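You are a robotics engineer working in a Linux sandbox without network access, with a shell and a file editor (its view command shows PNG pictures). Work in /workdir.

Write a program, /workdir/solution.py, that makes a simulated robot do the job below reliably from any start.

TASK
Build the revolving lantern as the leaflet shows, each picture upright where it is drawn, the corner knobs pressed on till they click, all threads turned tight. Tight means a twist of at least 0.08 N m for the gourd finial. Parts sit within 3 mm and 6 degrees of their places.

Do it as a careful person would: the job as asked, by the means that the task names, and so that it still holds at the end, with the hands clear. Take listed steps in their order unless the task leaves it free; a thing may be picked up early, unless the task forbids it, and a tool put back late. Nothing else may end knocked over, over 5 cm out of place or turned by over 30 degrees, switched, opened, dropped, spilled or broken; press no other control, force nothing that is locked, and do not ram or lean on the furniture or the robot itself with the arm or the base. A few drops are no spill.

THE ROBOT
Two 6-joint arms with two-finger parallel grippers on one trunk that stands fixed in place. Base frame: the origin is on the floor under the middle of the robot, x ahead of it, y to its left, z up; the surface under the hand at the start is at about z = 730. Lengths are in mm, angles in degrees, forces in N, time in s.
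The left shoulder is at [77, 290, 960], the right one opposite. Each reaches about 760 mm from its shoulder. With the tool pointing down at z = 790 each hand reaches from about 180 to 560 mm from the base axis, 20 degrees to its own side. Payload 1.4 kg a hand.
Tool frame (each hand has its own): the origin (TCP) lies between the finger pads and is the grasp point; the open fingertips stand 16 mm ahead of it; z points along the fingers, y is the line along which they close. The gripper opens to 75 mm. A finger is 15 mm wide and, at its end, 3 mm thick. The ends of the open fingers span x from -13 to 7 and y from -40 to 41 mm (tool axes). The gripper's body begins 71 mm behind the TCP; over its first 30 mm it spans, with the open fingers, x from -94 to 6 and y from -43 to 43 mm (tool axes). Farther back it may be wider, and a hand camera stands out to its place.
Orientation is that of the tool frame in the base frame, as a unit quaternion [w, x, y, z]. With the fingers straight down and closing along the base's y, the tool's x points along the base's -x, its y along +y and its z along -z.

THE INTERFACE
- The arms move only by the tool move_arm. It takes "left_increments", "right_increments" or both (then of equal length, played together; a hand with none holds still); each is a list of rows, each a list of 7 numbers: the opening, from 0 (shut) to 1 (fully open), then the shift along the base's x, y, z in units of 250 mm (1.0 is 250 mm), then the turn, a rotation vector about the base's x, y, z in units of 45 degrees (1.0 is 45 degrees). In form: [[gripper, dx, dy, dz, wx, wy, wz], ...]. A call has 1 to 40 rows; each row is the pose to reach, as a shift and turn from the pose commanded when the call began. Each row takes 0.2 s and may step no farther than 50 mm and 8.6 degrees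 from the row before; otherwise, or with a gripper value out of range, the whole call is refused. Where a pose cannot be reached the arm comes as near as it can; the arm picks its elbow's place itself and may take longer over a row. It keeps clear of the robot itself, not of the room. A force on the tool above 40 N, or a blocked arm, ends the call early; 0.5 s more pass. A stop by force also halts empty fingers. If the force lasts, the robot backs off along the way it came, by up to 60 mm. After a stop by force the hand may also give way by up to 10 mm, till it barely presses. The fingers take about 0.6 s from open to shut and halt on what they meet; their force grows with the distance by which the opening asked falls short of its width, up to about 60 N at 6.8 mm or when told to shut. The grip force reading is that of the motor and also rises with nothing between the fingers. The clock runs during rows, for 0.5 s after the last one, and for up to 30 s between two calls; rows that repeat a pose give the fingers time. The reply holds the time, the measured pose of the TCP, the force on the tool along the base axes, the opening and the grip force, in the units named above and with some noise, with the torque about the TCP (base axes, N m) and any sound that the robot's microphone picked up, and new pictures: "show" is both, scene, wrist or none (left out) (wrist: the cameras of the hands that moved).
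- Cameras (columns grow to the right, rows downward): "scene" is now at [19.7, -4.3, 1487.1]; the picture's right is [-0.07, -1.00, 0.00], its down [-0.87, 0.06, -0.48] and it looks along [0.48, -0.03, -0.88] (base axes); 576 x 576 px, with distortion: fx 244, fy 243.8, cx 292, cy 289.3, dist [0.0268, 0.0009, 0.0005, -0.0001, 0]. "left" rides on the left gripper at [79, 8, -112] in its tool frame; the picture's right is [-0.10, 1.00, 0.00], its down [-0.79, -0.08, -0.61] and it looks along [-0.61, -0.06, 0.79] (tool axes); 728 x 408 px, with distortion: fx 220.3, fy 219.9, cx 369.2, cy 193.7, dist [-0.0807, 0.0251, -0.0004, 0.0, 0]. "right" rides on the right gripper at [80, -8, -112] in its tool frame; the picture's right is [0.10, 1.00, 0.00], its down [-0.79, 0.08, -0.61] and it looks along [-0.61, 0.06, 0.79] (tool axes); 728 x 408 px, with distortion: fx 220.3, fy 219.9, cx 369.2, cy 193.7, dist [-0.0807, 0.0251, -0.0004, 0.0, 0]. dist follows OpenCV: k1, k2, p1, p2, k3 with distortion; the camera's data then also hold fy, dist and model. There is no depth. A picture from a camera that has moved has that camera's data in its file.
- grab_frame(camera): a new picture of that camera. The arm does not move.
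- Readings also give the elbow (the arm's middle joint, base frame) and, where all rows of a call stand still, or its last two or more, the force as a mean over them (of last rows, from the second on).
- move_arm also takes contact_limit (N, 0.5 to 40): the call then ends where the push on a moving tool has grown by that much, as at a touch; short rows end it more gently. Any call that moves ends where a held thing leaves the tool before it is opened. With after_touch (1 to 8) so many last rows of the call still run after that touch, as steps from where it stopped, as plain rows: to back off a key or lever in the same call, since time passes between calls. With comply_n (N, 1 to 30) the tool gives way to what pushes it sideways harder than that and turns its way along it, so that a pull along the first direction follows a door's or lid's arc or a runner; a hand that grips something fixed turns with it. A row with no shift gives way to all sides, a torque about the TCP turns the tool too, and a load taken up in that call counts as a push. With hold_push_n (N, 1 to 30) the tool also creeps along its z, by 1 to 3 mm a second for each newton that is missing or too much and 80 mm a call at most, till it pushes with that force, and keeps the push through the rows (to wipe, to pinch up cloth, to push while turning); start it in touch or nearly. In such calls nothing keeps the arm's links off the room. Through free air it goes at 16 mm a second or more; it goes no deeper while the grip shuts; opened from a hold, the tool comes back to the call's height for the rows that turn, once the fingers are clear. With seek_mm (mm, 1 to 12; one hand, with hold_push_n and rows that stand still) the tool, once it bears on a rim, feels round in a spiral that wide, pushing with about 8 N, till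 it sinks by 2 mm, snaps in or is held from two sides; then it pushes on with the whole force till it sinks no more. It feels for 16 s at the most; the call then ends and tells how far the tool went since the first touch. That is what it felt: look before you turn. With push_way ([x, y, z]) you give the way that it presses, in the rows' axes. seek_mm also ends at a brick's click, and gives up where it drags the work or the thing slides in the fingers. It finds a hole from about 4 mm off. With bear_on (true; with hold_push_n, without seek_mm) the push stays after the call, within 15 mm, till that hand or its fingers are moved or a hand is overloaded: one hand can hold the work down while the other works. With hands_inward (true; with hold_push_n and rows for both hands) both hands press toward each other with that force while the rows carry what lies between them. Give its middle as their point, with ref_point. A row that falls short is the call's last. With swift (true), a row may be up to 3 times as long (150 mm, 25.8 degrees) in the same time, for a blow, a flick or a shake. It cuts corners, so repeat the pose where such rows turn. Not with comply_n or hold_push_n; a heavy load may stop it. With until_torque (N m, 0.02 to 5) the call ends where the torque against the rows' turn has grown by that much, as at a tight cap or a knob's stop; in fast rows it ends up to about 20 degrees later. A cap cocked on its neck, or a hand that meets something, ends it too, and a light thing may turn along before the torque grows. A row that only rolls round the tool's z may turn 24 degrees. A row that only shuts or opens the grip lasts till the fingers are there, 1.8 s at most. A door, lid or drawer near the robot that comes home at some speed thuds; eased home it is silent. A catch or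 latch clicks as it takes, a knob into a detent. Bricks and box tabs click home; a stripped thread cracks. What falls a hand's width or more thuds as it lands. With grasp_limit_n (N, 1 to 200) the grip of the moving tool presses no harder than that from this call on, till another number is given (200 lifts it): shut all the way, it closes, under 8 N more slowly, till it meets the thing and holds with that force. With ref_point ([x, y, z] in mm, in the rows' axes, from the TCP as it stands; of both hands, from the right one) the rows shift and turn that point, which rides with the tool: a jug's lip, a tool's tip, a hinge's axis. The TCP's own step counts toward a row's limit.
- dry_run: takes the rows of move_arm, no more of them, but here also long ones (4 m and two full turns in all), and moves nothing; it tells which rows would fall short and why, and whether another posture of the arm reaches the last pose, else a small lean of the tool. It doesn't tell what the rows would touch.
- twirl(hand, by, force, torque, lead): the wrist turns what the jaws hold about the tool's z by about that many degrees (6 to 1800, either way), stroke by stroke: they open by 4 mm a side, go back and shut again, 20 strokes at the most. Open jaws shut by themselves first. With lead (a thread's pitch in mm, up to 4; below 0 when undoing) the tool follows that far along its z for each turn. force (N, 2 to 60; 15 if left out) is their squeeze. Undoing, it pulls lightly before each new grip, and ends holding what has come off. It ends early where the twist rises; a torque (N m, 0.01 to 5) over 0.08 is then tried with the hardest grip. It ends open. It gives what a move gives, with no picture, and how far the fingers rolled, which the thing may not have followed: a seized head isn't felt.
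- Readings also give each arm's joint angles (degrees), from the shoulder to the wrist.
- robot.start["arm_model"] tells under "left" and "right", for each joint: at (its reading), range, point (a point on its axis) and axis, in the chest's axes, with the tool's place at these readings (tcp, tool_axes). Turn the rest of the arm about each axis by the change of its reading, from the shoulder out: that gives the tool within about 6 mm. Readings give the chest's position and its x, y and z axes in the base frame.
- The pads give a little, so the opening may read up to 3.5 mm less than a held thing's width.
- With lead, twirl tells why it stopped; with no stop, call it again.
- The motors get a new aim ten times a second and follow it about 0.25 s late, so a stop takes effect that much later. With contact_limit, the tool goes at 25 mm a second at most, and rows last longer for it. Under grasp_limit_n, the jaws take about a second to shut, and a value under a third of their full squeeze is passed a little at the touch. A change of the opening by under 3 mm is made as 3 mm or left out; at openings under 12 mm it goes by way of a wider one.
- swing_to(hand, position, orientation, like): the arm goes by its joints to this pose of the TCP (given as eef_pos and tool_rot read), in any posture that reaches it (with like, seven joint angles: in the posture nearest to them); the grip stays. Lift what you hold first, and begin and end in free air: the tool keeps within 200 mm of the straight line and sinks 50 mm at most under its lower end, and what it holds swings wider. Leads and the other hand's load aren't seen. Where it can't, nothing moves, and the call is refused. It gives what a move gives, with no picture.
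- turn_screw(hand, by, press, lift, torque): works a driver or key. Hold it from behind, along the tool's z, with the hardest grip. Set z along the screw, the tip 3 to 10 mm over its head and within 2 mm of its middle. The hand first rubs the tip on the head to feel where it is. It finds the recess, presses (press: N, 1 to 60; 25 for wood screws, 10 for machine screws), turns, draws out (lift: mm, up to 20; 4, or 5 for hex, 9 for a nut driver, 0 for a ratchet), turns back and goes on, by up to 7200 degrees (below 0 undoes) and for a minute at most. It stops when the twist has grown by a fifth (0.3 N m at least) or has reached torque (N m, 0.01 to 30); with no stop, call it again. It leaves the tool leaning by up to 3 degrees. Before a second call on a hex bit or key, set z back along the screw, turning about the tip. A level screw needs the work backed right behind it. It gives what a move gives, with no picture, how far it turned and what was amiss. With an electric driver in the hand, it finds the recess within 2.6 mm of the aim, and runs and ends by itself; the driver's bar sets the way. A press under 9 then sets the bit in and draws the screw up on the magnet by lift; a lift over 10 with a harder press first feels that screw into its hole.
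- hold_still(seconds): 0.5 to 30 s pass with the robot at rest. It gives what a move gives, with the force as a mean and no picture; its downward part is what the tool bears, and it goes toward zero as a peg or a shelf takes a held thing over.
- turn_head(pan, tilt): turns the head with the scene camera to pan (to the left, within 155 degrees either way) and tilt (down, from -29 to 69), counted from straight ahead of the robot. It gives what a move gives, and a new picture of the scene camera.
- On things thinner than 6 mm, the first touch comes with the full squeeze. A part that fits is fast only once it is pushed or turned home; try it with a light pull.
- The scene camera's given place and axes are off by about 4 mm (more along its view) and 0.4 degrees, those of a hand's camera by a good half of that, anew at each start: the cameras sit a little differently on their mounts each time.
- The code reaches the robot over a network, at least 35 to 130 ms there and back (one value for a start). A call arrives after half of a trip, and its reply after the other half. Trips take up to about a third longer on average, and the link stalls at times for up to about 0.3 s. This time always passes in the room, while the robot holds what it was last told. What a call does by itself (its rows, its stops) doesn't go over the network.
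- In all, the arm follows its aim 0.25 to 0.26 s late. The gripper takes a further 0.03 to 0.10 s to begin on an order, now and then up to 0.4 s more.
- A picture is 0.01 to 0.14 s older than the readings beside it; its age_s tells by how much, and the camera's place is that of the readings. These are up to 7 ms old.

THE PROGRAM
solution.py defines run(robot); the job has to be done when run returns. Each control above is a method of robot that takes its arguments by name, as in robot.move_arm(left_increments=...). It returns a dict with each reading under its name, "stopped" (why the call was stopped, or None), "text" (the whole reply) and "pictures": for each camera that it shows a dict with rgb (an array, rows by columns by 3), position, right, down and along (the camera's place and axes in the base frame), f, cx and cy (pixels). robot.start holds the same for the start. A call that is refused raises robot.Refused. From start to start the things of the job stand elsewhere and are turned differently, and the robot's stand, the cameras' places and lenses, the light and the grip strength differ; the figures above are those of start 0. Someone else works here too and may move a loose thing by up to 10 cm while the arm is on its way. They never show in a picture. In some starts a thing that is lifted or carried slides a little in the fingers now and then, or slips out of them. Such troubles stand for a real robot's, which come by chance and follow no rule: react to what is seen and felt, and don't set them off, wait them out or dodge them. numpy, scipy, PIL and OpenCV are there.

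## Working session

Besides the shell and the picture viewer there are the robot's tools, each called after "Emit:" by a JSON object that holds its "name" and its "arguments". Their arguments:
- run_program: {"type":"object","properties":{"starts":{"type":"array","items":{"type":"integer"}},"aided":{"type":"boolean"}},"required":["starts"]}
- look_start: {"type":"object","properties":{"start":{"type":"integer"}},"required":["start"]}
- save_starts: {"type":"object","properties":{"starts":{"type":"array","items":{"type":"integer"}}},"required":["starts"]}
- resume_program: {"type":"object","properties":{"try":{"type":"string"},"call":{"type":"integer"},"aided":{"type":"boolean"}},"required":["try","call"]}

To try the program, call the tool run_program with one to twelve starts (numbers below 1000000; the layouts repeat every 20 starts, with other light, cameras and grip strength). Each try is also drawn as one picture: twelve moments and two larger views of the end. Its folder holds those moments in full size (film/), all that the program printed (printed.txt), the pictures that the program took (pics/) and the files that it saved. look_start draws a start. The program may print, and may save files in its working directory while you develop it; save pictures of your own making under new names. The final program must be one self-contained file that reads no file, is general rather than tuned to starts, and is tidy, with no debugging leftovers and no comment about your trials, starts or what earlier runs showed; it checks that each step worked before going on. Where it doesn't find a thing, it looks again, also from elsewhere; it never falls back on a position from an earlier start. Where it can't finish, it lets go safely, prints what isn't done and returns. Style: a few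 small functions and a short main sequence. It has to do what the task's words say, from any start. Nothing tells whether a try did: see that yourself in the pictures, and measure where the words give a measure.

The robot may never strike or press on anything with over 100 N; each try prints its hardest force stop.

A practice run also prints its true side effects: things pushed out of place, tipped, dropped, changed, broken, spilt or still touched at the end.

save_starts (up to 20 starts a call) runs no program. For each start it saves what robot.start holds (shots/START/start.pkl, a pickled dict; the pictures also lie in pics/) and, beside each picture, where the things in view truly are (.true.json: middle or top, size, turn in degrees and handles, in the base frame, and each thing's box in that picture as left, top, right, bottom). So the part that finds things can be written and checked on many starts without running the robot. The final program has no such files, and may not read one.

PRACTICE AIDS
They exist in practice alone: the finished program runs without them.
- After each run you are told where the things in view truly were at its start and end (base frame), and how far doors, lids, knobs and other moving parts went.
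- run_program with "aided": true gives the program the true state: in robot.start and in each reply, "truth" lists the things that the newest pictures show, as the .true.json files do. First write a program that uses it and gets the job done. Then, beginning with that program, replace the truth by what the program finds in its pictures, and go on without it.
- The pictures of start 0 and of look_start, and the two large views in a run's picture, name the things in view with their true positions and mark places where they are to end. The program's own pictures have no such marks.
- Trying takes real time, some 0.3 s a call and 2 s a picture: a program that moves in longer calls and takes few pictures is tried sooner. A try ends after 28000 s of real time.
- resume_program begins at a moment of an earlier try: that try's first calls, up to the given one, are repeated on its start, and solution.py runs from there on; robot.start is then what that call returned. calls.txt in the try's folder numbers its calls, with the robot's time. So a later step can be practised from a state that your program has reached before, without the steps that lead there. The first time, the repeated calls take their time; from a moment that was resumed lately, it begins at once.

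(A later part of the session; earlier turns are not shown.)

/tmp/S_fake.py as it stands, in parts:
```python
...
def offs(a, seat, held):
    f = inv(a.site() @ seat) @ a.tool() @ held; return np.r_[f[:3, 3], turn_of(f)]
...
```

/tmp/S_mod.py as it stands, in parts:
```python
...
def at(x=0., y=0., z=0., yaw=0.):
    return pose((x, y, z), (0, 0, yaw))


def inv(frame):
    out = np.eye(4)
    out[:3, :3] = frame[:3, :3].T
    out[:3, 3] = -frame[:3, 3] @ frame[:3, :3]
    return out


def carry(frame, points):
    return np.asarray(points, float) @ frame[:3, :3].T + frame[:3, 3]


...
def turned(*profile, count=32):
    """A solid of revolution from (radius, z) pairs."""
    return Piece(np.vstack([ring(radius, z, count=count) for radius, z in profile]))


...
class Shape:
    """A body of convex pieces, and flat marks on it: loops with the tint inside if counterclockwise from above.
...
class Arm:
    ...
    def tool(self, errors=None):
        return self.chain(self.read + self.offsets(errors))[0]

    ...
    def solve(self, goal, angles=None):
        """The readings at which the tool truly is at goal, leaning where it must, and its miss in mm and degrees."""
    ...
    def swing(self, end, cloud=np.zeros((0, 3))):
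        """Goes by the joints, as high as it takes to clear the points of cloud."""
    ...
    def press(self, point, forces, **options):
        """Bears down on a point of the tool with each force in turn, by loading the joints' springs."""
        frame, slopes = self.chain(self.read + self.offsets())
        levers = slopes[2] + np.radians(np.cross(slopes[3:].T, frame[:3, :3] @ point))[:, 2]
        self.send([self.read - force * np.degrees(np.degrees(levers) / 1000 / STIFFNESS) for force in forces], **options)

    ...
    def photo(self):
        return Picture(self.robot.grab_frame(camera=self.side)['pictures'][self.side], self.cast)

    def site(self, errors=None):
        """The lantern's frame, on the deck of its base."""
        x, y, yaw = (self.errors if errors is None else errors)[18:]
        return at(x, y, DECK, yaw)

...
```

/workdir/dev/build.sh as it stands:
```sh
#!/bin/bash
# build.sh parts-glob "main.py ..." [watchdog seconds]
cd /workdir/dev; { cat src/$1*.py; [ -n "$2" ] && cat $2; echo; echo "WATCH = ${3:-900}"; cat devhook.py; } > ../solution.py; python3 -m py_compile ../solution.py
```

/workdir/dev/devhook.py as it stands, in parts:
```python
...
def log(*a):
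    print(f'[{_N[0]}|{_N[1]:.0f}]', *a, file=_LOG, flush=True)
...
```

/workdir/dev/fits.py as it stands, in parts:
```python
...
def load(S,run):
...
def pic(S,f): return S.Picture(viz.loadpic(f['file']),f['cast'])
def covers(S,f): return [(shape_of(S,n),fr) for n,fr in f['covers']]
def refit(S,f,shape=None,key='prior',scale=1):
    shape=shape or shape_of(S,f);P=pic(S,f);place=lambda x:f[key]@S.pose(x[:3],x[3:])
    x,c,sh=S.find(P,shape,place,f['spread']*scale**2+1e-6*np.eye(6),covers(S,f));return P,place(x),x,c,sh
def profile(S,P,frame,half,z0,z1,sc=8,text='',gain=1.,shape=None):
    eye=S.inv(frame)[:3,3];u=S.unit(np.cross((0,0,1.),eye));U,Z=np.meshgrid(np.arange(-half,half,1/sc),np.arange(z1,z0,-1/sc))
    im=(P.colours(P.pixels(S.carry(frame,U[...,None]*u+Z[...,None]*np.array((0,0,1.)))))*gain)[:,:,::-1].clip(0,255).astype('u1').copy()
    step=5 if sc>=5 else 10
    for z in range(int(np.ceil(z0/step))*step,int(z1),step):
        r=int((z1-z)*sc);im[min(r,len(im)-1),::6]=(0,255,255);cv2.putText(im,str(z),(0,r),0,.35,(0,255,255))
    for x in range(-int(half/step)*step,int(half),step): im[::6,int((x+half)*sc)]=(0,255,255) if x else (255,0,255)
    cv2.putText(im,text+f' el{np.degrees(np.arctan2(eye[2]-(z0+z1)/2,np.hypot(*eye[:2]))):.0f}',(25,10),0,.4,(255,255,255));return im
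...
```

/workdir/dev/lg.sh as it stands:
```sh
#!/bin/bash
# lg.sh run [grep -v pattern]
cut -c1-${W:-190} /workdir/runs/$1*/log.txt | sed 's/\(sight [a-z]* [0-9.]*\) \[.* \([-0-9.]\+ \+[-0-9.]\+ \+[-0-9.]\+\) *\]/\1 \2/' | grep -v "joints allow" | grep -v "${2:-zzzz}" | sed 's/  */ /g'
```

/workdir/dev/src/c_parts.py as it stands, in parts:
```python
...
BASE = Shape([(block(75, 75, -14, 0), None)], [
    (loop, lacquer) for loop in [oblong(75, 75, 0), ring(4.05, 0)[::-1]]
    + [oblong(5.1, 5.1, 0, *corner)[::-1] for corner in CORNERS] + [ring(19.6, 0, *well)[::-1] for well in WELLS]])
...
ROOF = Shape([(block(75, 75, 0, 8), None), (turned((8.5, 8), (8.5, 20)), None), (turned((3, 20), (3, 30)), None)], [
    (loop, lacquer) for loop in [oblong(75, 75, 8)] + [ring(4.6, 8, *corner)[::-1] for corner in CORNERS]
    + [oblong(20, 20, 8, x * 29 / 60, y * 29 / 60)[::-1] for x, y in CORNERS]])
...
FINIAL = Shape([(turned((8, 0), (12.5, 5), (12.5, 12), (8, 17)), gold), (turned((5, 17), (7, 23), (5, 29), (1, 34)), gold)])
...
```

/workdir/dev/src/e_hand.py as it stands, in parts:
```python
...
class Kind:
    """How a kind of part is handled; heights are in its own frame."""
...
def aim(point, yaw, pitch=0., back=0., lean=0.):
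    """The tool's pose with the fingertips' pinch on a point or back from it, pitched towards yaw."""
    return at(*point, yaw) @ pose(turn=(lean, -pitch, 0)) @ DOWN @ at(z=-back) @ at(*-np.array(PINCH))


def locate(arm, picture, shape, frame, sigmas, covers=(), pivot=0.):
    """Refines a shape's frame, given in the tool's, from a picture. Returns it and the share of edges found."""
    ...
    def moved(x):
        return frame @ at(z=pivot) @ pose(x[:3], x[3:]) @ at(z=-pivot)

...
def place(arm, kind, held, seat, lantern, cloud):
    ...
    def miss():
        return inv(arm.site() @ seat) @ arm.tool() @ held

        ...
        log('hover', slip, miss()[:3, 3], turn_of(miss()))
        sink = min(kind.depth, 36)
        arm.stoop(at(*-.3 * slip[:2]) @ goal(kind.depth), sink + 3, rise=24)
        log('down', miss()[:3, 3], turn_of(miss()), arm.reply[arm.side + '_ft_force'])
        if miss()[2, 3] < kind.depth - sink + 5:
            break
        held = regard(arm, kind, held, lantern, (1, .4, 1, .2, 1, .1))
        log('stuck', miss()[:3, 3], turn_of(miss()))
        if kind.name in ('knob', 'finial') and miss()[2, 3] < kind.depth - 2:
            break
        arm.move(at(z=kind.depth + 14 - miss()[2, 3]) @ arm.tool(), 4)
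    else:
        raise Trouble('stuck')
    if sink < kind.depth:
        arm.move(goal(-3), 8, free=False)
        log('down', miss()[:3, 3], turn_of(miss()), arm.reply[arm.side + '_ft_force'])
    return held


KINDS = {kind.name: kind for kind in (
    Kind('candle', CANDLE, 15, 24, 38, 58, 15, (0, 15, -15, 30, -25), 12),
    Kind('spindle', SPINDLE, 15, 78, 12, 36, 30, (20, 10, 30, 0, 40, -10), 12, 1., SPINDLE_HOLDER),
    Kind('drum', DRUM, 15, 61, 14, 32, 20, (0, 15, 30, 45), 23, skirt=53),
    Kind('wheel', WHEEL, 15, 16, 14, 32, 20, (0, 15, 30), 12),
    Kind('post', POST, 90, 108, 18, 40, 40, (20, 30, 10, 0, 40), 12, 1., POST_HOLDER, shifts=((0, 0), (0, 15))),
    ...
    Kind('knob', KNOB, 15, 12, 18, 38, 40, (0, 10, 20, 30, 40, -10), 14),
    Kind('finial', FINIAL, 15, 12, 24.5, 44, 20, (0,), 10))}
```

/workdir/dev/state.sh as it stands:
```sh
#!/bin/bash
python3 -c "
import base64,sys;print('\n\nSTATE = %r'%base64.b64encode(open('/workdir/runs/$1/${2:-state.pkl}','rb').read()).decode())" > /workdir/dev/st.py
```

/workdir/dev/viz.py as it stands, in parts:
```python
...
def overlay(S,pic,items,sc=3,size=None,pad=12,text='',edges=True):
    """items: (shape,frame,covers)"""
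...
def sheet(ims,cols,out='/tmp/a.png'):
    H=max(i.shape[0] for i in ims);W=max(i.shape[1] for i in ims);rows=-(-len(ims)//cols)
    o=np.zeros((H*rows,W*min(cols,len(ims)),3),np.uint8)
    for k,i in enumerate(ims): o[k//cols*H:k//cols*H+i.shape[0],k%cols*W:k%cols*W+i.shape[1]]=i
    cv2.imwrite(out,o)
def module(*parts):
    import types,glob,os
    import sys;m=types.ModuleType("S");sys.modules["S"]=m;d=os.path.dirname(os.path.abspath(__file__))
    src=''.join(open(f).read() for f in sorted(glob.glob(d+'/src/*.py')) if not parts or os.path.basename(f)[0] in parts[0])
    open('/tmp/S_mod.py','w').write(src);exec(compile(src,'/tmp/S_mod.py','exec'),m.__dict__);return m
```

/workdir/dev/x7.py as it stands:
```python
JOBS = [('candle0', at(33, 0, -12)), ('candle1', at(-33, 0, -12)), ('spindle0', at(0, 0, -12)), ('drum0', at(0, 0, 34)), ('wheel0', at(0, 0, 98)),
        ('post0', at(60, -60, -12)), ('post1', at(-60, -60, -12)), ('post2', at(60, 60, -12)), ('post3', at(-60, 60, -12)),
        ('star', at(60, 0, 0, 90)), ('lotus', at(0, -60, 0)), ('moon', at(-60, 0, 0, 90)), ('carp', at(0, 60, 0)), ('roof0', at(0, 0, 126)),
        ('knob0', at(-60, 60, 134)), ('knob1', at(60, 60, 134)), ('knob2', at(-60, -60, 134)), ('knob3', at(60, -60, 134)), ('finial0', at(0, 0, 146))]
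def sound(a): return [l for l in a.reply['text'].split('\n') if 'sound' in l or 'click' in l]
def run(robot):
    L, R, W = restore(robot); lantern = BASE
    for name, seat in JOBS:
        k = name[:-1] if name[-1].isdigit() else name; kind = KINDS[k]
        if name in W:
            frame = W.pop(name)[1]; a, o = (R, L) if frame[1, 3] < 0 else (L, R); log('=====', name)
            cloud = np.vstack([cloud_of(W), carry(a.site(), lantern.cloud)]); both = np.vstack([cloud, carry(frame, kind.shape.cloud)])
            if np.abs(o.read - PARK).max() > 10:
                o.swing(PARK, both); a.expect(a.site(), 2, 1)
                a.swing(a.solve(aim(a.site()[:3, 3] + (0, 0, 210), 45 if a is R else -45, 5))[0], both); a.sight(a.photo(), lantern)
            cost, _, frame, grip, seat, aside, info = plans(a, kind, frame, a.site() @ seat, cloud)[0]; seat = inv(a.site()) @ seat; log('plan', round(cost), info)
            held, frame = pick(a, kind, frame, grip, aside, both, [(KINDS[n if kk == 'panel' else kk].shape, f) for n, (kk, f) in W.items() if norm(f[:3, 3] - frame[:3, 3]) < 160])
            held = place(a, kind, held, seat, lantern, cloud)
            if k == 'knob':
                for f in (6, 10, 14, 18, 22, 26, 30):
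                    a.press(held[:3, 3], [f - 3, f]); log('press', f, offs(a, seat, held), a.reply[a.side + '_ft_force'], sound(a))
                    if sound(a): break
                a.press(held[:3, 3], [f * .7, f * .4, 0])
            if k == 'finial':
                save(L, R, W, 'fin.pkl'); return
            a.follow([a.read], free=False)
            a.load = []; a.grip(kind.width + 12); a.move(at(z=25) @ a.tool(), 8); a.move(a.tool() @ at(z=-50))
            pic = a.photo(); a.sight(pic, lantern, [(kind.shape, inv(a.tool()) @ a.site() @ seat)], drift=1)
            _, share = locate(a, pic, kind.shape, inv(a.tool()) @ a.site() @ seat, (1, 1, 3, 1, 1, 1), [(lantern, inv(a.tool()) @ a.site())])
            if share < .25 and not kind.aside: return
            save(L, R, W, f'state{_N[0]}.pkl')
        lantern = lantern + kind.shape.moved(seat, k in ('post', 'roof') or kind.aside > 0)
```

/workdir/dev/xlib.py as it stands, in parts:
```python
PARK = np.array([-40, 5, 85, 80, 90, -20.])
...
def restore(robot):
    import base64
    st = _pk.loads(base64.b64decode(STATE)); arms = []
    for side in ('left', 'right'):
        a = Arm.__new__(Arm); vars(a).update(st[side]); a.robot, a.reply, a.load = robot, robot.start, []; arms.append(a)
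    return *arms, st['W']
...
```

```bash
cd /workdir/dev; ./lg.sh 020 "swing\|stoop\|at grip\|SAVED" | cut -c1-170
```

```text
[0|0] ===== star
[0|0] plan 30 [ 3 5 15 44 12 0 89 -91]
[3|515] locate 0.84 [-2.41 -6.2 0. 3.55 -0.03 -1.03]
[5|523] gripped star 2.5 31.0 [ 2.29 -0.34 1.11]
[7|526] locate 0.84 [-0.28 0.04 -0.3 -0. -0.06 0.04]
[11|539] locate 0.93 [ 0.05 -0.29 -0.04 -0.16 -0. 0. ]
[11|539] sight left 0.88 349.05 -61.26 -0.85
[11|539] hover [ 0.53 2.38 -1.7 ] [ -2.83 -0.62 151.23] [-0.38 0.54 0.01]
[12|545] down [ -0.48 0.22 107.54] [-0. 0.22 0.1 ] [7.7, -2.9, 1.1]
[13|549] down [0.46 0.62 1.49] [ 0.2 -0.06 0.05] [0.5, 0.3, 2.5]
[18|558] sight left 0.85 349.01 -61.83 -0.88
[18|558] locate 0.24 [-0.03 -0.77 0.54 1.67 -0.05 -0.27]
[18|558] ===== lotus
[18|558] plan 42 [ 4 18 17 50 12 0 89 -1]
[21|570] locate 0.76 [-4.7 -7.33 -0.06 3.06 -0.06 -1.31]
[23|578] gripped lotus 2.5 31.1 [ 1.4 -0.54 0.66]
[25|580] locate 0.76 [-0.4 0.11 -1.06 0.06 -0.26 0.05]
[28|590] locate 0.7 [-0.09 0.14 -0.1 -0.19 0.05 0. ]
[28|590] sight left 0.77 348.44 -61.24 -0.63
[28|590] hover [ 0.75 1.09 -2.57] [ 0.55 1.23 149.67] [ 0.3 0.21 -0.28]
[29|595] down [ 9.8 -2.54 123.06] [-1.18 -2.27 1.02] [2.4, -6.6, 4.1]
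[30|595] locate 0.76 [-0.55 -0.2 0.47 0.11 0.22 0.02]
[30|595] sight left 0.68 349.58 -62.1 -0.66
[30|595] stuck [ 6.54 -1. 121.83] [-0.89 -1.88 1.09]
[33|603] locate 0.72 [-0.07 0.34 -0.18 -0.06 -0.06 -0.01]
[33|603] sight left 0.78 348.87 -62.25 -0.38
[33|603] hover [-0.28 0.1 -1.84] [ 1.73 -0.32 154.12] [-0.15 -0.45 -0.05]
[34|608] down [ -0.03 0.67 107.72] [0.11 0.02 0.34] [3.5, -8.9, 2.1]
[35|613] down [-1.08 1.5 0.26] [ 0.51 0.26 -0.23] [-0.9, -1.5, 5.3]
[40|621] sight left 0.74 346.42 -60.9 -0.71
[40|621] locate 0.0 [ 1.3 -0.06 -1.02 1.97 -1.54 -0.7 ]
[40|621] ===== moon
[40|621] plan 13 [ 3 2 3 30 -20 0 89 -91]
[42|628] locate 0.71 [ 0.42 -4.47 -0.08 4.27 -0.02 -1.03]
[44|635] gripped moon 2.5 31.2 [ 0.1 -0.06 3.18]
[46|638] locate 0.66 [-0.42 -0.16 0.05 0.09 0.38 0.02]
[50|650] locate 0.75 [-0.11 0.02 -0.05 -0.11 0.13 -0. ]
[50|650] sight left 0.53 347.84 -60.26 -0.89
[50|650] hover [0.7 1.84 2.4 ] [ -0.79 -2.71 157.36] [-0.06 0.16 0.6 ]
[51|656] down [ 0.68 -0.95 108.89] [0.15 0.15 0.28] [5.0, -5.0, 1.7]
[52|660] down [ 0.37 -0.87 0.88] [ 0.21 -0.04 0.06] [-0.3, 0.1, 5.0]
[57|669] sight left 0.7 348.58 -60.93 -0.81
[57|669] locate 0.83 [-0.03 -0.82 0.24 1.78 -0.14 -2.23]
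[57|669] ===== carp
[57|669] plan 12 [ 3 2 2 30 -20 0 89 -1]
[60|679] locate 0.59 [-6.05 -8.15 0.04 2.82 -0.05 -1.38]
[62|688] gripped carp 2.5 30.9 [0.47 0.66 2.31]
[64|690] locate 0.3 [-0.26 -0.27 0.03 -0.02 0.24 0.03]
[67|699] locate 0.32 [-0.07 -0.11 -0. 0.02 0.08 0.01]
[67|699] sight left 0.58 349.01 -60.69 -0.74
[67|699] hover [ 1.81 -1.31 2.98] [ 0.49 -1.46 156.04] [-0.33 -0.14 0.22]
[68|705] down [ 0.95 -1. 112.93] [-0.36 -0.37 0.25] [2.9, -3.5, 2.5]
[69|709] down [-0.6 -0.23 0.84] [-0.09 -0.03 -0.08] [-2.4, 2.2, 3.6]
[74|718] sight left 0.76 348.55 -60.91 -0.87
[74|718] locate 0.25 [-0. -0.89 0.94 1.91 0.04 0.33]
[74|718] ===== roof0
[77|729] sight right 0.4 341.8 -57.09 -0.05
[77|729] plan 3 [1 0 2 0 0 0 0 0]
[79|734] locate 0.95 [-6.89 -4.46 -1.78 -0.43 0.36 -0.02]
[81|742] gripped roof 16.5 43.6 [1.19 2.43 1.53]
[83|744] locate 0.99 [ 0. -0.07 0.37 -0.58 0.18 0.03]
[86|754] locate 0.93 [ 0.03 0.08 -0.04 0.09 -0.03 -0. ]
[86|754] sight right 0.0 341.7 -56.67 0.11
[86|754] hover [ 0.05 -0.81 -0.71] [ 0.09 -0.71 27.24] [ 0.06 -0.1 -0.12]
[87|759] down [-0.07 -0.37 -0.04] [ 0.04 -0.08 -0.06] [1.9, 1.3, 6.1]
[92|768] sight right 0.87 341.12 -56.74 -0.07
[92|768] locate 0.93 [ 0.5 -0.73 -0.98 -0.12 0.2 0.23]
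[92|768] ===== knob0
[95|779] sight left 0.9 349.79 -62.37 -0.95
[95|779] plan 52 [ 2 1 47 10 0 0 -91 -31]
[97|786] locate 0.91 [ 1.19 7.51 0.02 -0.01 0. -0. ]
[99|794] gripped knob 17.2 35.3 [ 1.8 -0.21 1.7 ]
[101|796] locate 0.89 [ 0.66 0.12 1.02 -0. 0.07 0. ]
[104|805] locate 0.47 [-0.07 0.1 0.04 -0. 0.04 -0. ]
[104|805] sight left 0.62 349.49 -61.96 -0.9
[104|805] hover [ 1.05 -0.33 2.33] [ 2.47 0.18 22.16] [-0.16 -0.34 0.24]
[105|810] down [ 0.45 -0.37 2.52] [ 0. -0.14 0.03] [2.0, -0.9, 6.1]
[106|812] press 6 [ 0.04 -0.07 2.18 0.09 -0.02 -0.05] [0.6, -0.6, 6.7] []
[107|813] press 10 [-0.11 -0.01 2.07 0.11 0.03 -0.05] [1.5, -1.5, 11.0] []
[108|815] press 14 [-0.31 0.39 1.57 0.24 0.12 -0.03] [0.1, 1.0, 13.7] []
[109|816] TEXT move_arm heard: snap
[109|816] press 18 [-0.9 0.9 0.52 0.37 0.23 -0.02] [-1.9, 1.1, 15.5] []
[110|818] press 22 [-0.92 0.97 0.05 0.4 0.26 -0.02] [0.0, -0.3, 21.4] []
[111|820] press 26 [-2.93 1.75 -4.56 0.62 0.82 -0.02] [0.0, -0.3, 22.8] []
[112|821] press 30 [ -4.03 2.19 -10.01 0.87 1.47 -0.02] [0.4, -0.7, 27.6] []
[118|832] sight left 0.67 349.38 -62.1 -0.87
[118|832] locate 0.83 [-0. 0.38 -0.67 0.11 -0.05 -0.01]
[118|832] ===== knob1
[118|832] plan 70 [ 0 0 67 10 0 0 -31 -1]
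[120|838] locate 0.91 [ 9.12 0.74 0.27 0. 0.02 -0. ]
[122|845] gripped knob 17.0 36.1 [ 1.15 -0.45 0.23]
[124|847] locate 0.95 [-0.05 0.07 0.36 0. 0.07 -0. ]
[127|857] locate 0.95 [-0.04 -0.02 0.08 -0. 0.03 0. ]
[127|857] sight left 0.95 348.97 -62.33 -0.87
[127|857] hover [ 1.07 -0.84 2.05] [ 1.1 -0.02 22.78] [-0.29 -0.15 0.18]
[128|861] down [-0.22 -0.36 2.95] [-0.25 -0.53 0.08] [7.0, -4.7, 4.0]
[129|863] press 6 [-0.22 -0.08 2.94 -0.15 -0.56 0.08] [0.9, 0.0, 5.9] []
[130|865] press 10 [-0.63 0.31 2.23 -0.02 -0.41 0.08] [-1.0, 1.0, 9.6] []
[131|866] press 14 [-0.68 0.4 1.97 0.02 -0.38 0.08] [-1.9, 0.8, 13.5] []
[132|868] TEXT move_arm heard: snap
[132|868] press 18 [-0.85 0.99 0.58 0.24 -0.28 0.1 ] [-0.2, 1.7, 17.2] []
[133|870] press 22 [-0.95 1.36 0.02 0.35 -0.25 0.11] [-0.9, 0.2, 21.6] []
[134|871] press 26 [-1.6 2. -5.76 0.86 0.33 0.11] [-1.2, 0.6, 22.4] []
[135|873] press 30 [ -2.58 3.04 -10.21 1.32 0.79 0.21] [1.8, 0.2, 29.1] []
[141|883] sight left 0.96 349.29 -62.13 -0.83
[141|883] locate 0.75 [ 0.13 0.15 -0.11 0.01 -0.08 0.01]
[141|883] ===== knob2
[141|883] plan 54 [ 0 0 42 40 0 0 -31 -121]
[143|891] locate 0.92 [ 8.52 -0.32 0.4 0.01 0. 0. ]
[145|898] gripped knob 17.0 35.9 [-3.81 0.49 1.84]
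[147|901] locate 0.82 [ 0.13 0.15 0.34 -0. -0.03 0. ]
[150|912] locate 0.83 [ 0.01 -0.06 -0.15 0. -0.03 -0. ]
[150|912] sight left 0.94 349.86 -62.39 -0.83
[150|912] hover [ 0.34 -0.27 1.47] [-0.23 -0.64 19.28] [ 0.13 -0.12 0.04]
[151|917] down [1.29 2.37 2.53] [ 0.84 -0.16 0.22] [0.2, -0.3, 4.8]
[152|919] press 6 [0.39 1.54 1.5 0.6 0.11 0.28] [-0.8, 1.1, 5.9] []
[153|920] press 10 [-0.63 0.77 0.49 0.44 0.39 0.35] [1.1, -2.0, 9.9] []
[154|922] press 14 [-1.88 -0.53 -0.72 0.09 0.76 0.41] [-1.2, 0.3, 13.7] []
[155|924] TEXT move_arm heard: snap
[155|924] press 18 [-3.17 -1.96 -2.59 -0.25 1.11 0.47] [-0.8, 1.0, 16.5] []
[156|925] press 22 [-4.04 -3.22 -4.58 -0.52 1.33 0.5 ] [-1.7, 1.2, 21.5] []
[157|927] press 26 [ -5.09 -4.33 -10.14 -1.1 1.76 0.55] [-0.5, -0.2, 24.1] []
[158|929] press 30 [ -5.8 -5.06 -14.26 -1.55 2.07 0.58] [-0.8, 0.4, 28.8] []
[164|940] sight left 0.94 350.03 -62.36 -0.85
[164|940] locate 0.81 [-0.03 -0.85 0.81 0.07 -0.01 -0.01]
[164|940] ===== knob3
[164|940] plan 52 [ 0 0 40 40 0 0 -31 -61]
[166|947] locate 0.92 [ 7.36 -1.39 0.21 0.01 0. 0. ]
[168|954] gripped knob 17.0 35.5 [-2.11 0.86 0.93]
[170|957] locate 0.79 [ 0.59 0.22 0.74 0.01 0. -0. ]
[173|965] locate 0.64 [ 0.05 -0.01 0.01 0.01 -0.02 -0. ]
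[173|965] sight left 0.97 349.23 -62.2 -0.64
[173|965] hover [-0.53 -0.65 2.38] [ 0.46 -0.16 21.01] [0.15 0.12 0.05]
[174|970] down [ 1.88 -0.46 3.14] [ 0.13 -0.47 -0.06] [1.4, 0.3, 4.5]
[175|972] press 6 [ 0.86 -0.59 2.32 0.12 -0.2 -0.12] [0.3, 1.2, 6.5] []
[176|973] press 10 [-0.37 -0.74 1.21 0.12 0.14 -0.21] [-0.5, 1.1, 10.3] []
[177|975] press 14 [-2.64 -0.77 -0.77 0.14 0.76 -0.22] [-0.9, 1.9, 13.3] []
[178|977] TEXT move_arm heard: snap | stops so far: 1 | stopped in row 5 (left hand): the arm was blocked; the commanded pose is now the measured one
[179|978] Traceback (most recent call last):
 File "solution.py", line 987, in run
 _run(_Robot(robot))
 ~~~~^^^^^^^^^^^^^^^
 File "solution.py", line 932, in run
 a.press(held[:3, 3], [f - 3, f]); log('press', f, offs(a, seat, held), a.reply[a.side + '_ft_force'], sound(a))
 ~~~~~~~^^^^^^^^^^^^^^^^^^^^^^^^^
 File "solution.py", line 642, in press
 self.send([self.read - force * np.degrees(np.degrees(levers) / 1000 / STIFFNESS) for force in forces], **options)
 ~~~~~~~~~^^^^^^^^^^^^^^^^^^^^^^^^^^^^^^^^^^^^^^^^^^^^^^^^^^^^^^^^^^^^^^^^^^^^^^^^^^^^^^^^^^^^^^^^^^^^^^^^^^^^^^^^
 File "solution.py", line 526, in send
 raise Trouble(f'{self.side} arm stopped: {hitch}')
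<run_path>.Trouble: left arm stopped: stopped in row 5 (left hand): the arm was blocked; the commanded pose is now the measured one

[179|978] real 380.6708323955536 cpu 19.767392789
```

View /workdir/runs/020_start0/film.png

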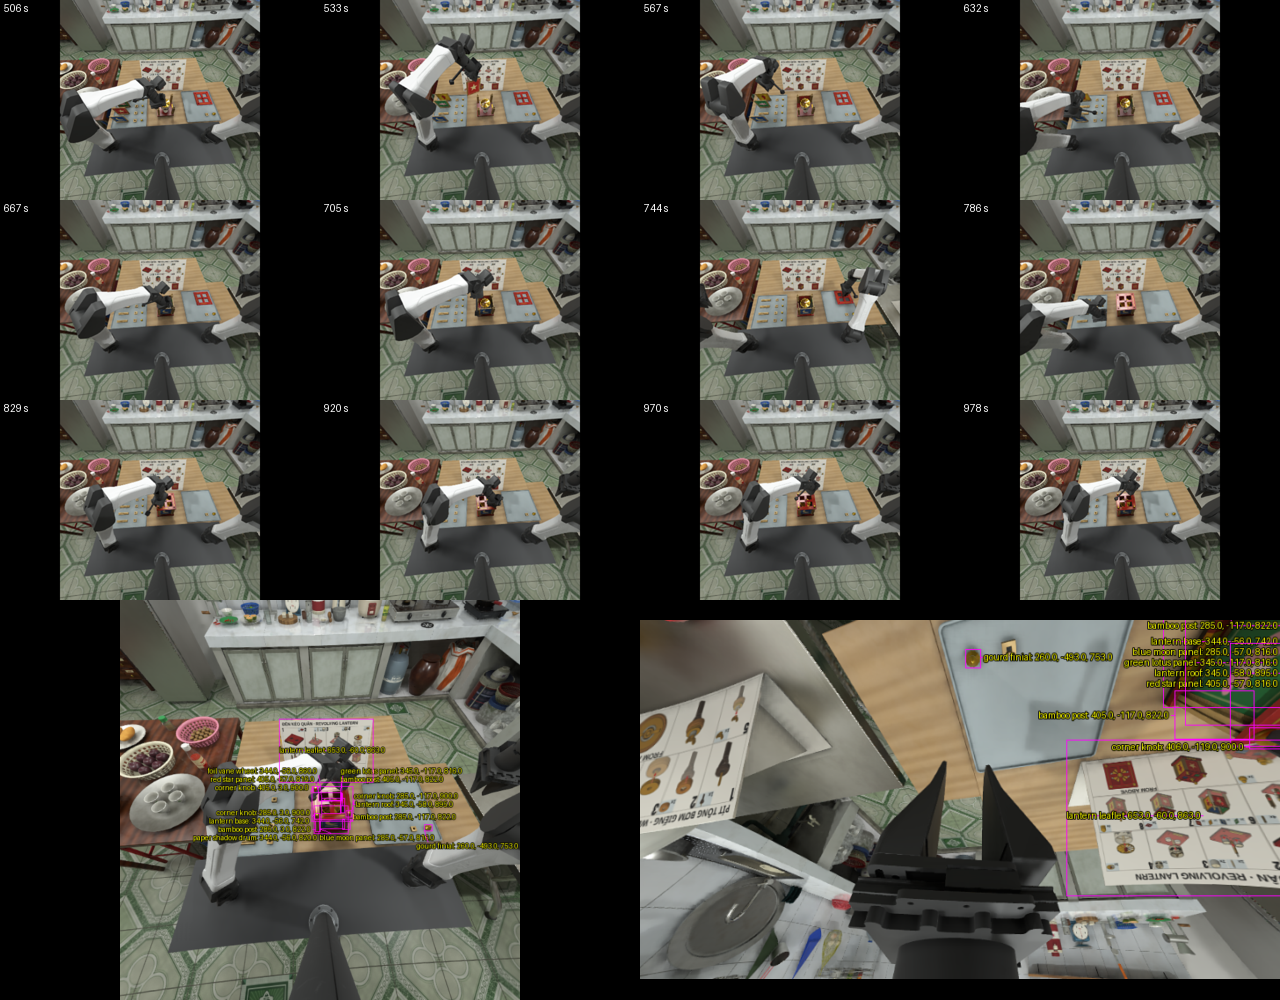

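```bash
cd /workdir/dev; python3 - <<'E'
p='x7.py';s=open(p).read()
s=s.replace("if 'sound' in l or 'click' in l]","if 'heard' in l]")
s=s.replace("""                for f in (6, 10, 14, 18, 22, 26, 30):
                    a.press(held[:3, 3], [f - 3, f]); log('press', f, offs(a, seat, held), a.reply[a.side + '_ft_force'], sound(a))
                    if sound(a): break
                a.press(held[:3, 3], [f * .7, f * .4, 0])""","""                for f in (10, 15, 19, 23, 27):
                    try: a.press(held[:3, 3], [f - 4, f - 2, f])
                    except Trouble: break
                    log('press', f, offs(a, seat, held), a.reply[a.side + '_ft_force'], sound(a))
                    if sound(a): a.press(held[:3, 3], [f * .7, f * .4, 0]); break""")
open(p,'w').write(s)
p='src/e_hand.py';s=open(p).read()
s=s.replace("Kind('finial', FINIAL, 15, 12, 24.5, 44, 20, (0,), 10)","Kind('finial', FINIAL, 15, 12, 24.5, 44, 20, (0,), 10, shifts=((-2, 0),))")
s=s.replace("        if kind.name in ('knob', 'finial') and miss()[2, 3] < kind.depth - 2:\n            break\n","        if kind.name in ('knob', 'finial'):\n            break\n")
open(p,'w').write(s)
E
ls ../runs/020_start0/*.pkl; grep -n "^2[0-9][0-9]\|^3[0-9][0-9]" ../runs/020_start0/calls.txt | sed -n '178,186p' | cut -c1-100; head -3 ../runs/020_start0/calls.txt | cut -c1-200; tail -18 ../runs/020_start0/calls.txt | cut -c1-80
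```

```text
../runs/020_start0/fits.pkl
../runs/020_start0/state118.pkl
../runs/020_start0/state141.pkl
../runs/020_start0/state164.pkl
../runs/020_start0/state18.pkl
../runs/020_start0/state40.pkl
../runs/020_start0/state57.pkl
../runs/020_start0/state74.pkl
../runs/020_start0/state92.pkl
../runs/020_start0/wrench.pkl
377:377 931.0 s move_arm
378:378 932.4 s move_arm
379:379 934.7 s move_arm
380:380 937.1 s move_arm
381:381 939.6 s move_arm
382:382 939.7 s grab_frame
383:383 947.1 s move_arm
384:384 947.3 s grab_frame
385:385 951.4 s move_arm
1 4.6 s move_arm
2 8.1 s move_arm
3 8.2 s grab_frame
380 937.1 s move_arm
381 939.6 s move_arm
382 939.7 s grab_frame
383 947.1 s move_arm
384 947.3 s grab_frame
385 951.4 s move_arm
386 954.4 s move_arm
387 957.0 s move_arm
388 957.2 s grab_frame
389 962.3 s move_arm
390 965.4 s move_arm
391 965.5 s grab_frame
392 969.9 s move_arm
393 971.5 s move_arm
394 973.2 s move_arm
395 974.8 s move_arm
396 976.9 s move_arm
397 977.8 s swing_to
```

```bash
cd /workdir/dev; ./state.sh 020_start0 state164.pkl; ./build.sh '[a-e]' "st.py xlib.py x7.py" 900
```

```text
(no output)
```

Emit:
{"name": "resume_program", "arguments": {"try": "020_start0", "call": 382, "aided": true}}

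```text
start 0: the program ran to its end; ended at 1028 s after 31 calls; force stops 0; side effects: lt finial is still touched; picture: runs/021_start0/film.png
truly, at the start (base frame, mm): lantern base middle [406.0, -85.0, 742.0], turned 6.0 degrees; bamboo post middle [246.0, 216.0, 816.0], turned -91.0 degrees; bamboo post middle [316.0, 215.0, 816.0], turned -91.0 degrees; bamboo post middle [386.0, 214.0, 816.0], turned -91.0 degrees; bamboo post middle [456.0, 213.0, 816.0], turned -91.0 degrees; red star panel middle [321.0, 325.0, 798.0], turned -91.0 degrees; yellow carp panel middle [460.0, 323.0, 798.0], turned -91.0 degrees; blue moon panel middle [251.0, 326.0, 798.0], turned -91.0 degrees; green lotus panel middle [390.0, 324.0, 798.0], turned -91.0 degrees; tin candle middle [260.0, -290.0, 749.0], turned -90.0 degrees; tin candle middle [260.0, -365.0, 749.0], turned -90.0 degrees; lantern spindle middle [260.0, -430.0, 797.0], turned -90.0 degrees; paper shadow drum middle [470.0, -300.0, 768.0], turned -90.0 degrees; foil vane wheel middle [357.0, -300.0, 744.0], turned -90.0 degrees; lantern roof middle [433.0, -445.0, 751.0], turned -90.0 degrees; corner knob middle [245.0, 158.0, 747.0], turned -91.0 degrees
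truly, at the end (base frame, mm): lantern base middle [344.0, -56.0, 742.0], turned 0.0 degrees; bamboo post middle [406.0, -117.0, 822.0], turned -90.0 degrees; bamboo post middle [286.0, -117.0, 822.0], turned -90.0 degrees; bamboo post middle [405.0, 4.0, 822.0], turned -90.0 degrees; bamboo post middle [285.0, 4.0, 822.0], turned -180.0 degrees; red star panel middle [405.0, -57.0, 816.0], turned 90.0 degrees; yellow carp panel middle [345.0, 4.0, 816.0], turned -180.0 degrees; blue moon panel middle [285.0, -57.0, 816.0], turned 90.0 degrees; green lotus panel middle [346.0, -117.0, 816.0], turned 180.0 degrees; paper shadow drum middle [345.0, -56.0, 820.0], turned -90.0 degrees; foil vane wheel middle [344.0, -56.0, 860.0], turned 30.0 degrees; lantern roof middle [346.0, -56.0, 895.0], turned -90.0 degrees; corner knob middle [286.0, 4.0, 900.0], turned -30.0 degrees; corner knob middle [406.0, 4.0, 900.0], turned -66.0 degrees; corner knob middle [287.0, -117.0, 900.0], turned 175.0 degrees; corner knob middle [407.0, -117.0, 900.0], turned -121.0 degrees
```

```bash
cd /workdir/dev; ./lg.sh 021 "swing\|stoop\|at grip" | cut -c1-170; python3 fits.py 021 PART,FINIAL,KNOB 4 330
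```

```text
[0|0] ===== knob3
[0|0] plan 52 [ 0 0 40 40 0 0 -31 -61]
[2|947] locate 0.92 [ 7.14 -1.43 0.19 0.01 0. 0. ]
[4|954] gripped knob 17.0 35.6 [-2.71 0.73 1.04]
[6|957] locate 0.72 [ 0.64 0.24 1.01 0.01 0.01 -0. ]
[9|965] locate 0.59 [ 0.03 -0.06 0. 0. -0.02 -0. ]
[9|965] sight left 0.95 349.38 -62.11 -0.67
[9|965] hover [ 0.59 -0.32 1.72] [ 0.6 0.7 20.32] [-0.12 -0.05 -0.1 ]
[10|970] down [1.75 0.22 3.5 ] [ 0.13 -0.34 0.12] [1.7, 0.6, 6.0]
[11|971] press 10 [-0.34 0.54 1.42 0.22 0.26 0.19] [0.0, -0.9, 10.4] []
[12|973] TEXT move_arm heard: snap
[12|973] press 15 [-3.7 0.24 -1.43 0.2 1.05 0.18] [2.0, -0.5, 14.7] ['heard: snap']
[18|984] sight left 0.92 349.09 -62.06 -0.84
[18|984] locate 0.81 [-0.06 0.12 1.26 -0.04 0.05 0. ]
[18|984] SAVED state18.pkl 983.9
[18|984] ===== finial0
[21|995] sight right 0.95 342.55 -56.91 -0.01
[21|995] plan 7 [ 1 0 6 0 -2 0 -60 0]
[23|1002] locate 0.88 [ 9.65 -15.15 -0.13 0.01 -0. 0. ]
[25|1010] gripped finial 24.0 16.2 [1.78 0.79 2.48]
[27|1012] locate 0.5 [ 1.84 0.69 0.89 0. -0.03 -0. ]
[30|1022] locate 0.57 [-0.13 0.01 -0.11 -0. -0.01 -0. ]
[30|1022] sight right 0.88 341.55 -56.59 -0.09
[30|1022] hover [-0. -0.15 -0.4 ] [ 1.3 -1.35 15.22] [ 0.1 -0.2 -0.37]
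[31|1028] down [-5.36 -1.48 2.03] [-0.11 0.75 0.03] [-1.1, -0.3, 6.5]
[31|1028] SAVED fin.pkl 1027.5
[31|1028] real 74.650550365448 cpu 4.559803684
```

View /tmp/a.png

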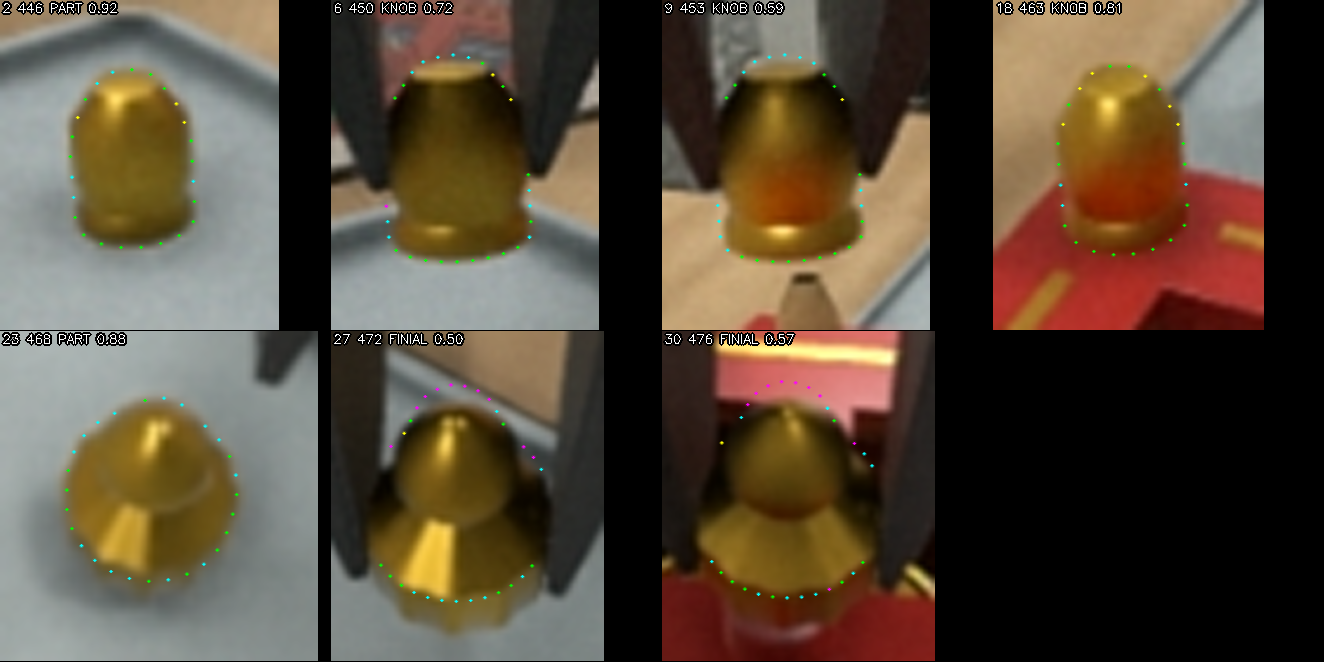

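```bash
cd /workdir/dev; cat > x10.py <<'E'
def run(robot):
    L, R, W = restore(robot); lantern = BASE
    for name, seat in JOBS[:-1]:
        k = name[:-1] if name[-1].isdigit() else name; kind = KINDS[k]
        lantern = lantern + kind.shape.moved(seat, k in ('post', 'roof') or kind.aside > 0)
    cloud = carry(R.site(), lantern.cloud); L.swing(PARK, cloud); R.opening = 75
    for yaw, pitch in ((-60, 35), (-40, 20), (-20, 0)):
        R.swing(R.solve(aim((260, -493, 752), yaw, pitch, 8))[0], cloud); p = R.photo()
        locate(R, p, FINIAL, inv(R.tool()) @ at(260, -493, 736), (5, 5, 1, .1, .1, .1))
    for yaw, pitch in ((45, 35), (60, 15)):
        R.swing(R.solve(aim(R.site()[:3, 3] + (0, 0, 165), yaw, pitch, 8))[0], cloud); p = R.photo()
        locate(R, p, ROOF, inv(R.tool()) @ R.site() @ at(z=126), (3, 3, 3, 1, 1, 1))
E
sed -n '1,4p' x7.py > jobs.py; cat jobs.py | tail -2; ./state.sh 021_start0 state18.pkl; ./build.sh '[a-e]' "st.py xlib.py jobs.py x10.py" 900
```

```text
        ('star', at(60, 0, 0, 90)), ('lotus', at(0, -60, 0)), ('moon', at(-60, 0, 0, 90)), ('carp', at(0, 60, 0)), ('roof0', at(0, 0, 126)),
        ('knob0', at(-60, 60, 134)), ('knob1', at(60, 60, 134)), ('knob2', at(-60, -60, 134)), ('knob3', at(60, -60, 134)), ('finial0', at(0, 0, 146))]
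```

Emit:
{"name": "resume_program", "arguments": {"try": "021_start0", "call": 400, "aided": true}}

```text
start 0: the program ran to its end; ended at 1000 s after 5 calls; force stops 0; side effects: none; picture: runs/022_start0/film.png
truly, at the start (base frame, mm): lantern base middle [406.0, -85.0, 742.0], turned 6.0 degrees; bamboo post middle [246.0, 216.0, 816.0], turned -91.0 degrees; bamboo post middle [316.0, 215.0, 816.0], turned -91.0 degrees; bamboo post middle [386.0, 214.0, 816.0], turned -91.0 degrees; bamboo post middle [456.0, 213.0, 816.0], turned -91.0 degrees; red star panel middle [321.0, 325.0, 798.0], turned -91.0 degrees; yellow carp panel middle [460.0, 323.0, 798.0], turned -91.0 degrees; blue moon panel middle [251.0, 326.0, 798.0], turned -91.0 degrees; green lotus panel middle [390.0, 324.0, 798.0], turned -91.0 degrees; tin candle middle [260.0, -290.0, 749.0], turned -90.0 degrees; tin candle middle [260.0, -365.0, 749.0], turned -90.0 degrees; lantern spindle middle [260.0, -430.0, 797.0], turned -90.0 degrees; paper shadow drum middle [470.0, -300.0, 768.0], turned -90.0 degrees; foil vane wheel middle [357.0, -300.0, 744.0], turned -90.0 degrees; lantern roof middle [433.0, -445.0, 751.0], turned -90.0 degrees; corner knob middle [245.0, 158.0, 747.0], turned -91.0 degrees
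truly, at the end (base frame, mm): lantern base middle [344.0, -56.0, 742.0], turned 0.0 degrees; bamboo post middle [405.0, -117.0, 822.0], turned -90.0 degrees; bamboo post middle [285.0, -117.0, 822.0], turned -90.0 degrees; bamboo post middle [284.0, 4.0, 822.0], turned -180.0 degrees; red star panel middle [404.0, -57.0, 816.0], turned 90.0 degrees; blue moon panel middle [285.0, -57.0, 816.0], turned 90.0 degrees; green lotus panel middle [345.0, -116.0, 816.0], turned 180.0 degrees; paper shadow drum middle [344.0, -56.0, 820.0], turned -90.0 degrees; foil vane wheel middle [344.0, -56.0, 860.0], turned 30.0 degrees; lantern roof middle [344.0, -56.0, 895.0], turned -90.0 degrees; corner knob middle [284.0, 4.0, 900.0], turned -30.0 degrees; corner knob middle [404.0, 4.0, 900.0], turned -66.0 degrees; corner knob middle [285.0, -117.0, 900.0], turned 175.0 degrees; corner knob middle [405.0, -117.0, 900.0], turned -121.0 degrees; gourd finial middle [260.0, -493.0, 753.0], turned -90.0 degrees; lantern works tray middle [365.0, -390.0, 739.0], turned -90.0 degrees
~^^^^^^^^^
  File "solution.py", line 545, in follow
    self.send(path[1:] + leads, still, **options)
    ~~~~~~~~~^^^^^^^^^^^^^^^^^^^^^^^^^^^^^^^^^^^^
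  File "solution.py", line 526, in send
    raise Trouble(f'{self.side} arm stopped: {hitch}')
<run_path>.Trouble: right arm stopped: out of reach
```

```bash
cd /workdir/dev; ./lg.sh 022 "swing\|stoop\|at grip" | cut -c1-170; cat > t13.py <<'E'
import fits,viz,numpy as np
S=viz.module('abcde');F=fits.load(S,'022');ims=[]
for f in F:
    P=fits.pic(S,f)
    ims.append(fits.profile(S,P,f['post'],22,-8,42,sc=12,text=str(f['call']),gain=1.3))
viz.sheet(ims,3)
E
python3 t13.py; cat ../runs/022_start0/pics/*right.true.json | grep -i -A0 "finial" | head -3 | cut -c1-300
```

```text
[3|995] locate 0.57 [-9.25 -3.16 1.2 0. -0. -0. ]
[4|999] TEXT move_arm right hand out of reach, approached as far as the arm can: row 16 (row 16: the arm would meet the robot's body; short by 12.0 mm and 0.0 degrees)
[5|1000] Traceback (most recent call last):
 File "solution.py", line 971, in run
 _run(_Robot(robot))
 ~~~~^^^^^^^^^^^^^^^
 File "solution.py", line 923, in run
 ~~~~~~~^^^^^^^^^^^^^^^^^^^^^^^^^^^^^^^^^^^^^^^^^^^^^^^^^^^^^^^^^
 self.follow(best[1])
 ~~~~~~~~~~~^^^^^^^^^
 File "solution.py", line 545, in follow
 self.send(path[1:] + leads, still, **options)
 ~~~~~~~~~^^^^^^^^^^^^^^^^^^^^^^^^^^^^^^^^^^^^
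 File "solution.py", line 526, in send
 raise Trouble(f'{self.side} arm stopped: {hitch}')
<run_path>.Trouble: right arm stopped: out of reach

[5|1000] real 8.280468463897705 cpu 0.536970562cat: '../runs/022_start0/pics/*right.true.json': No such file or directory
```

View /tmp/a.png

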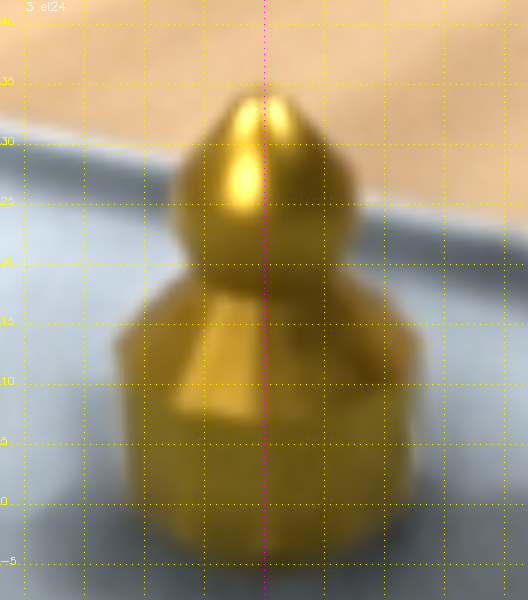

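```bash
cd /workdir/dev; python3 - <<'E'
p='src/c_parts.py';s=open(p).read()
import re
s=re.sub(r"KNOB = .*\n","KNOB = Shape([(turned((9, 0), (9, 11), (7.6, 16), (4.3, 21.5)), gold)])\n",s)
s=re.sub(r"FINIAL = .*\n","FINIAL = Shape([(turned((12.3, 0), (12.3, 13), (6.5, 19)), gold), (turned((6, 19), (7.6, 24), (6.8, 27), (1.5, 34)), gold)])\n",s)
open(p,'w').write(s)
E
cat > t14.py <<'E'
import fits,viz,numpy as np
S=viz.module('abcde');ims=[]
for run,calls,shape in (('021',(23,27,30),S.FINIAL),('022',(3,),S.FINIAL),('021',(2,6,9,18),S.KNOB)):
  for f in fits.load(S,run):
    if f['call'] not in calls or f['shape'] in('LANTERN',): continue
    f['spread']=f['spread']+np.diag([4,4,4,0,0,0])*(f['shape']=='FINIAL')
    P,fr,x,c,sh=fits.refit(S,f,shape);print(run,f['call'],round(sh,2),x[:3],np.sqrt(np.diag(c))[:3])
    ims.append(viz.overlay(S,P,[(shape,fr,fits.covers(S,f))],size=(300,300),text=str(f['call'])))
viz.sheet(ims,4)
E
python3 t14.py
```

```text
021 23 0.63 [  8.33 -15.04   0.  ] [0.59 0.21 0.98]
021 27 0.55 [ 0.31  0.62 -1.29] [0.94 0.26 1.33]
021 30 0.64 [-0.77 -1.04 -2.92] [0.79 0.24 1.24]
022 3 0.7 [-6.39 -8.65 -0.24] [0.84 1.4  0.8 ]
021 2 0.92 [ 7.15 -1.5   0.27] [1.71 0.24 0.89]
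021 6 0.76 [0.6  0.16 1.05] [0.88 0.22 0.34]
021 9 0.52 [0.02 0.04 0.01] [0.47 0.19 0.23]
021 18 0.92 [-0.2   0.08  1.63] [0.94 0.22 0.67]
```

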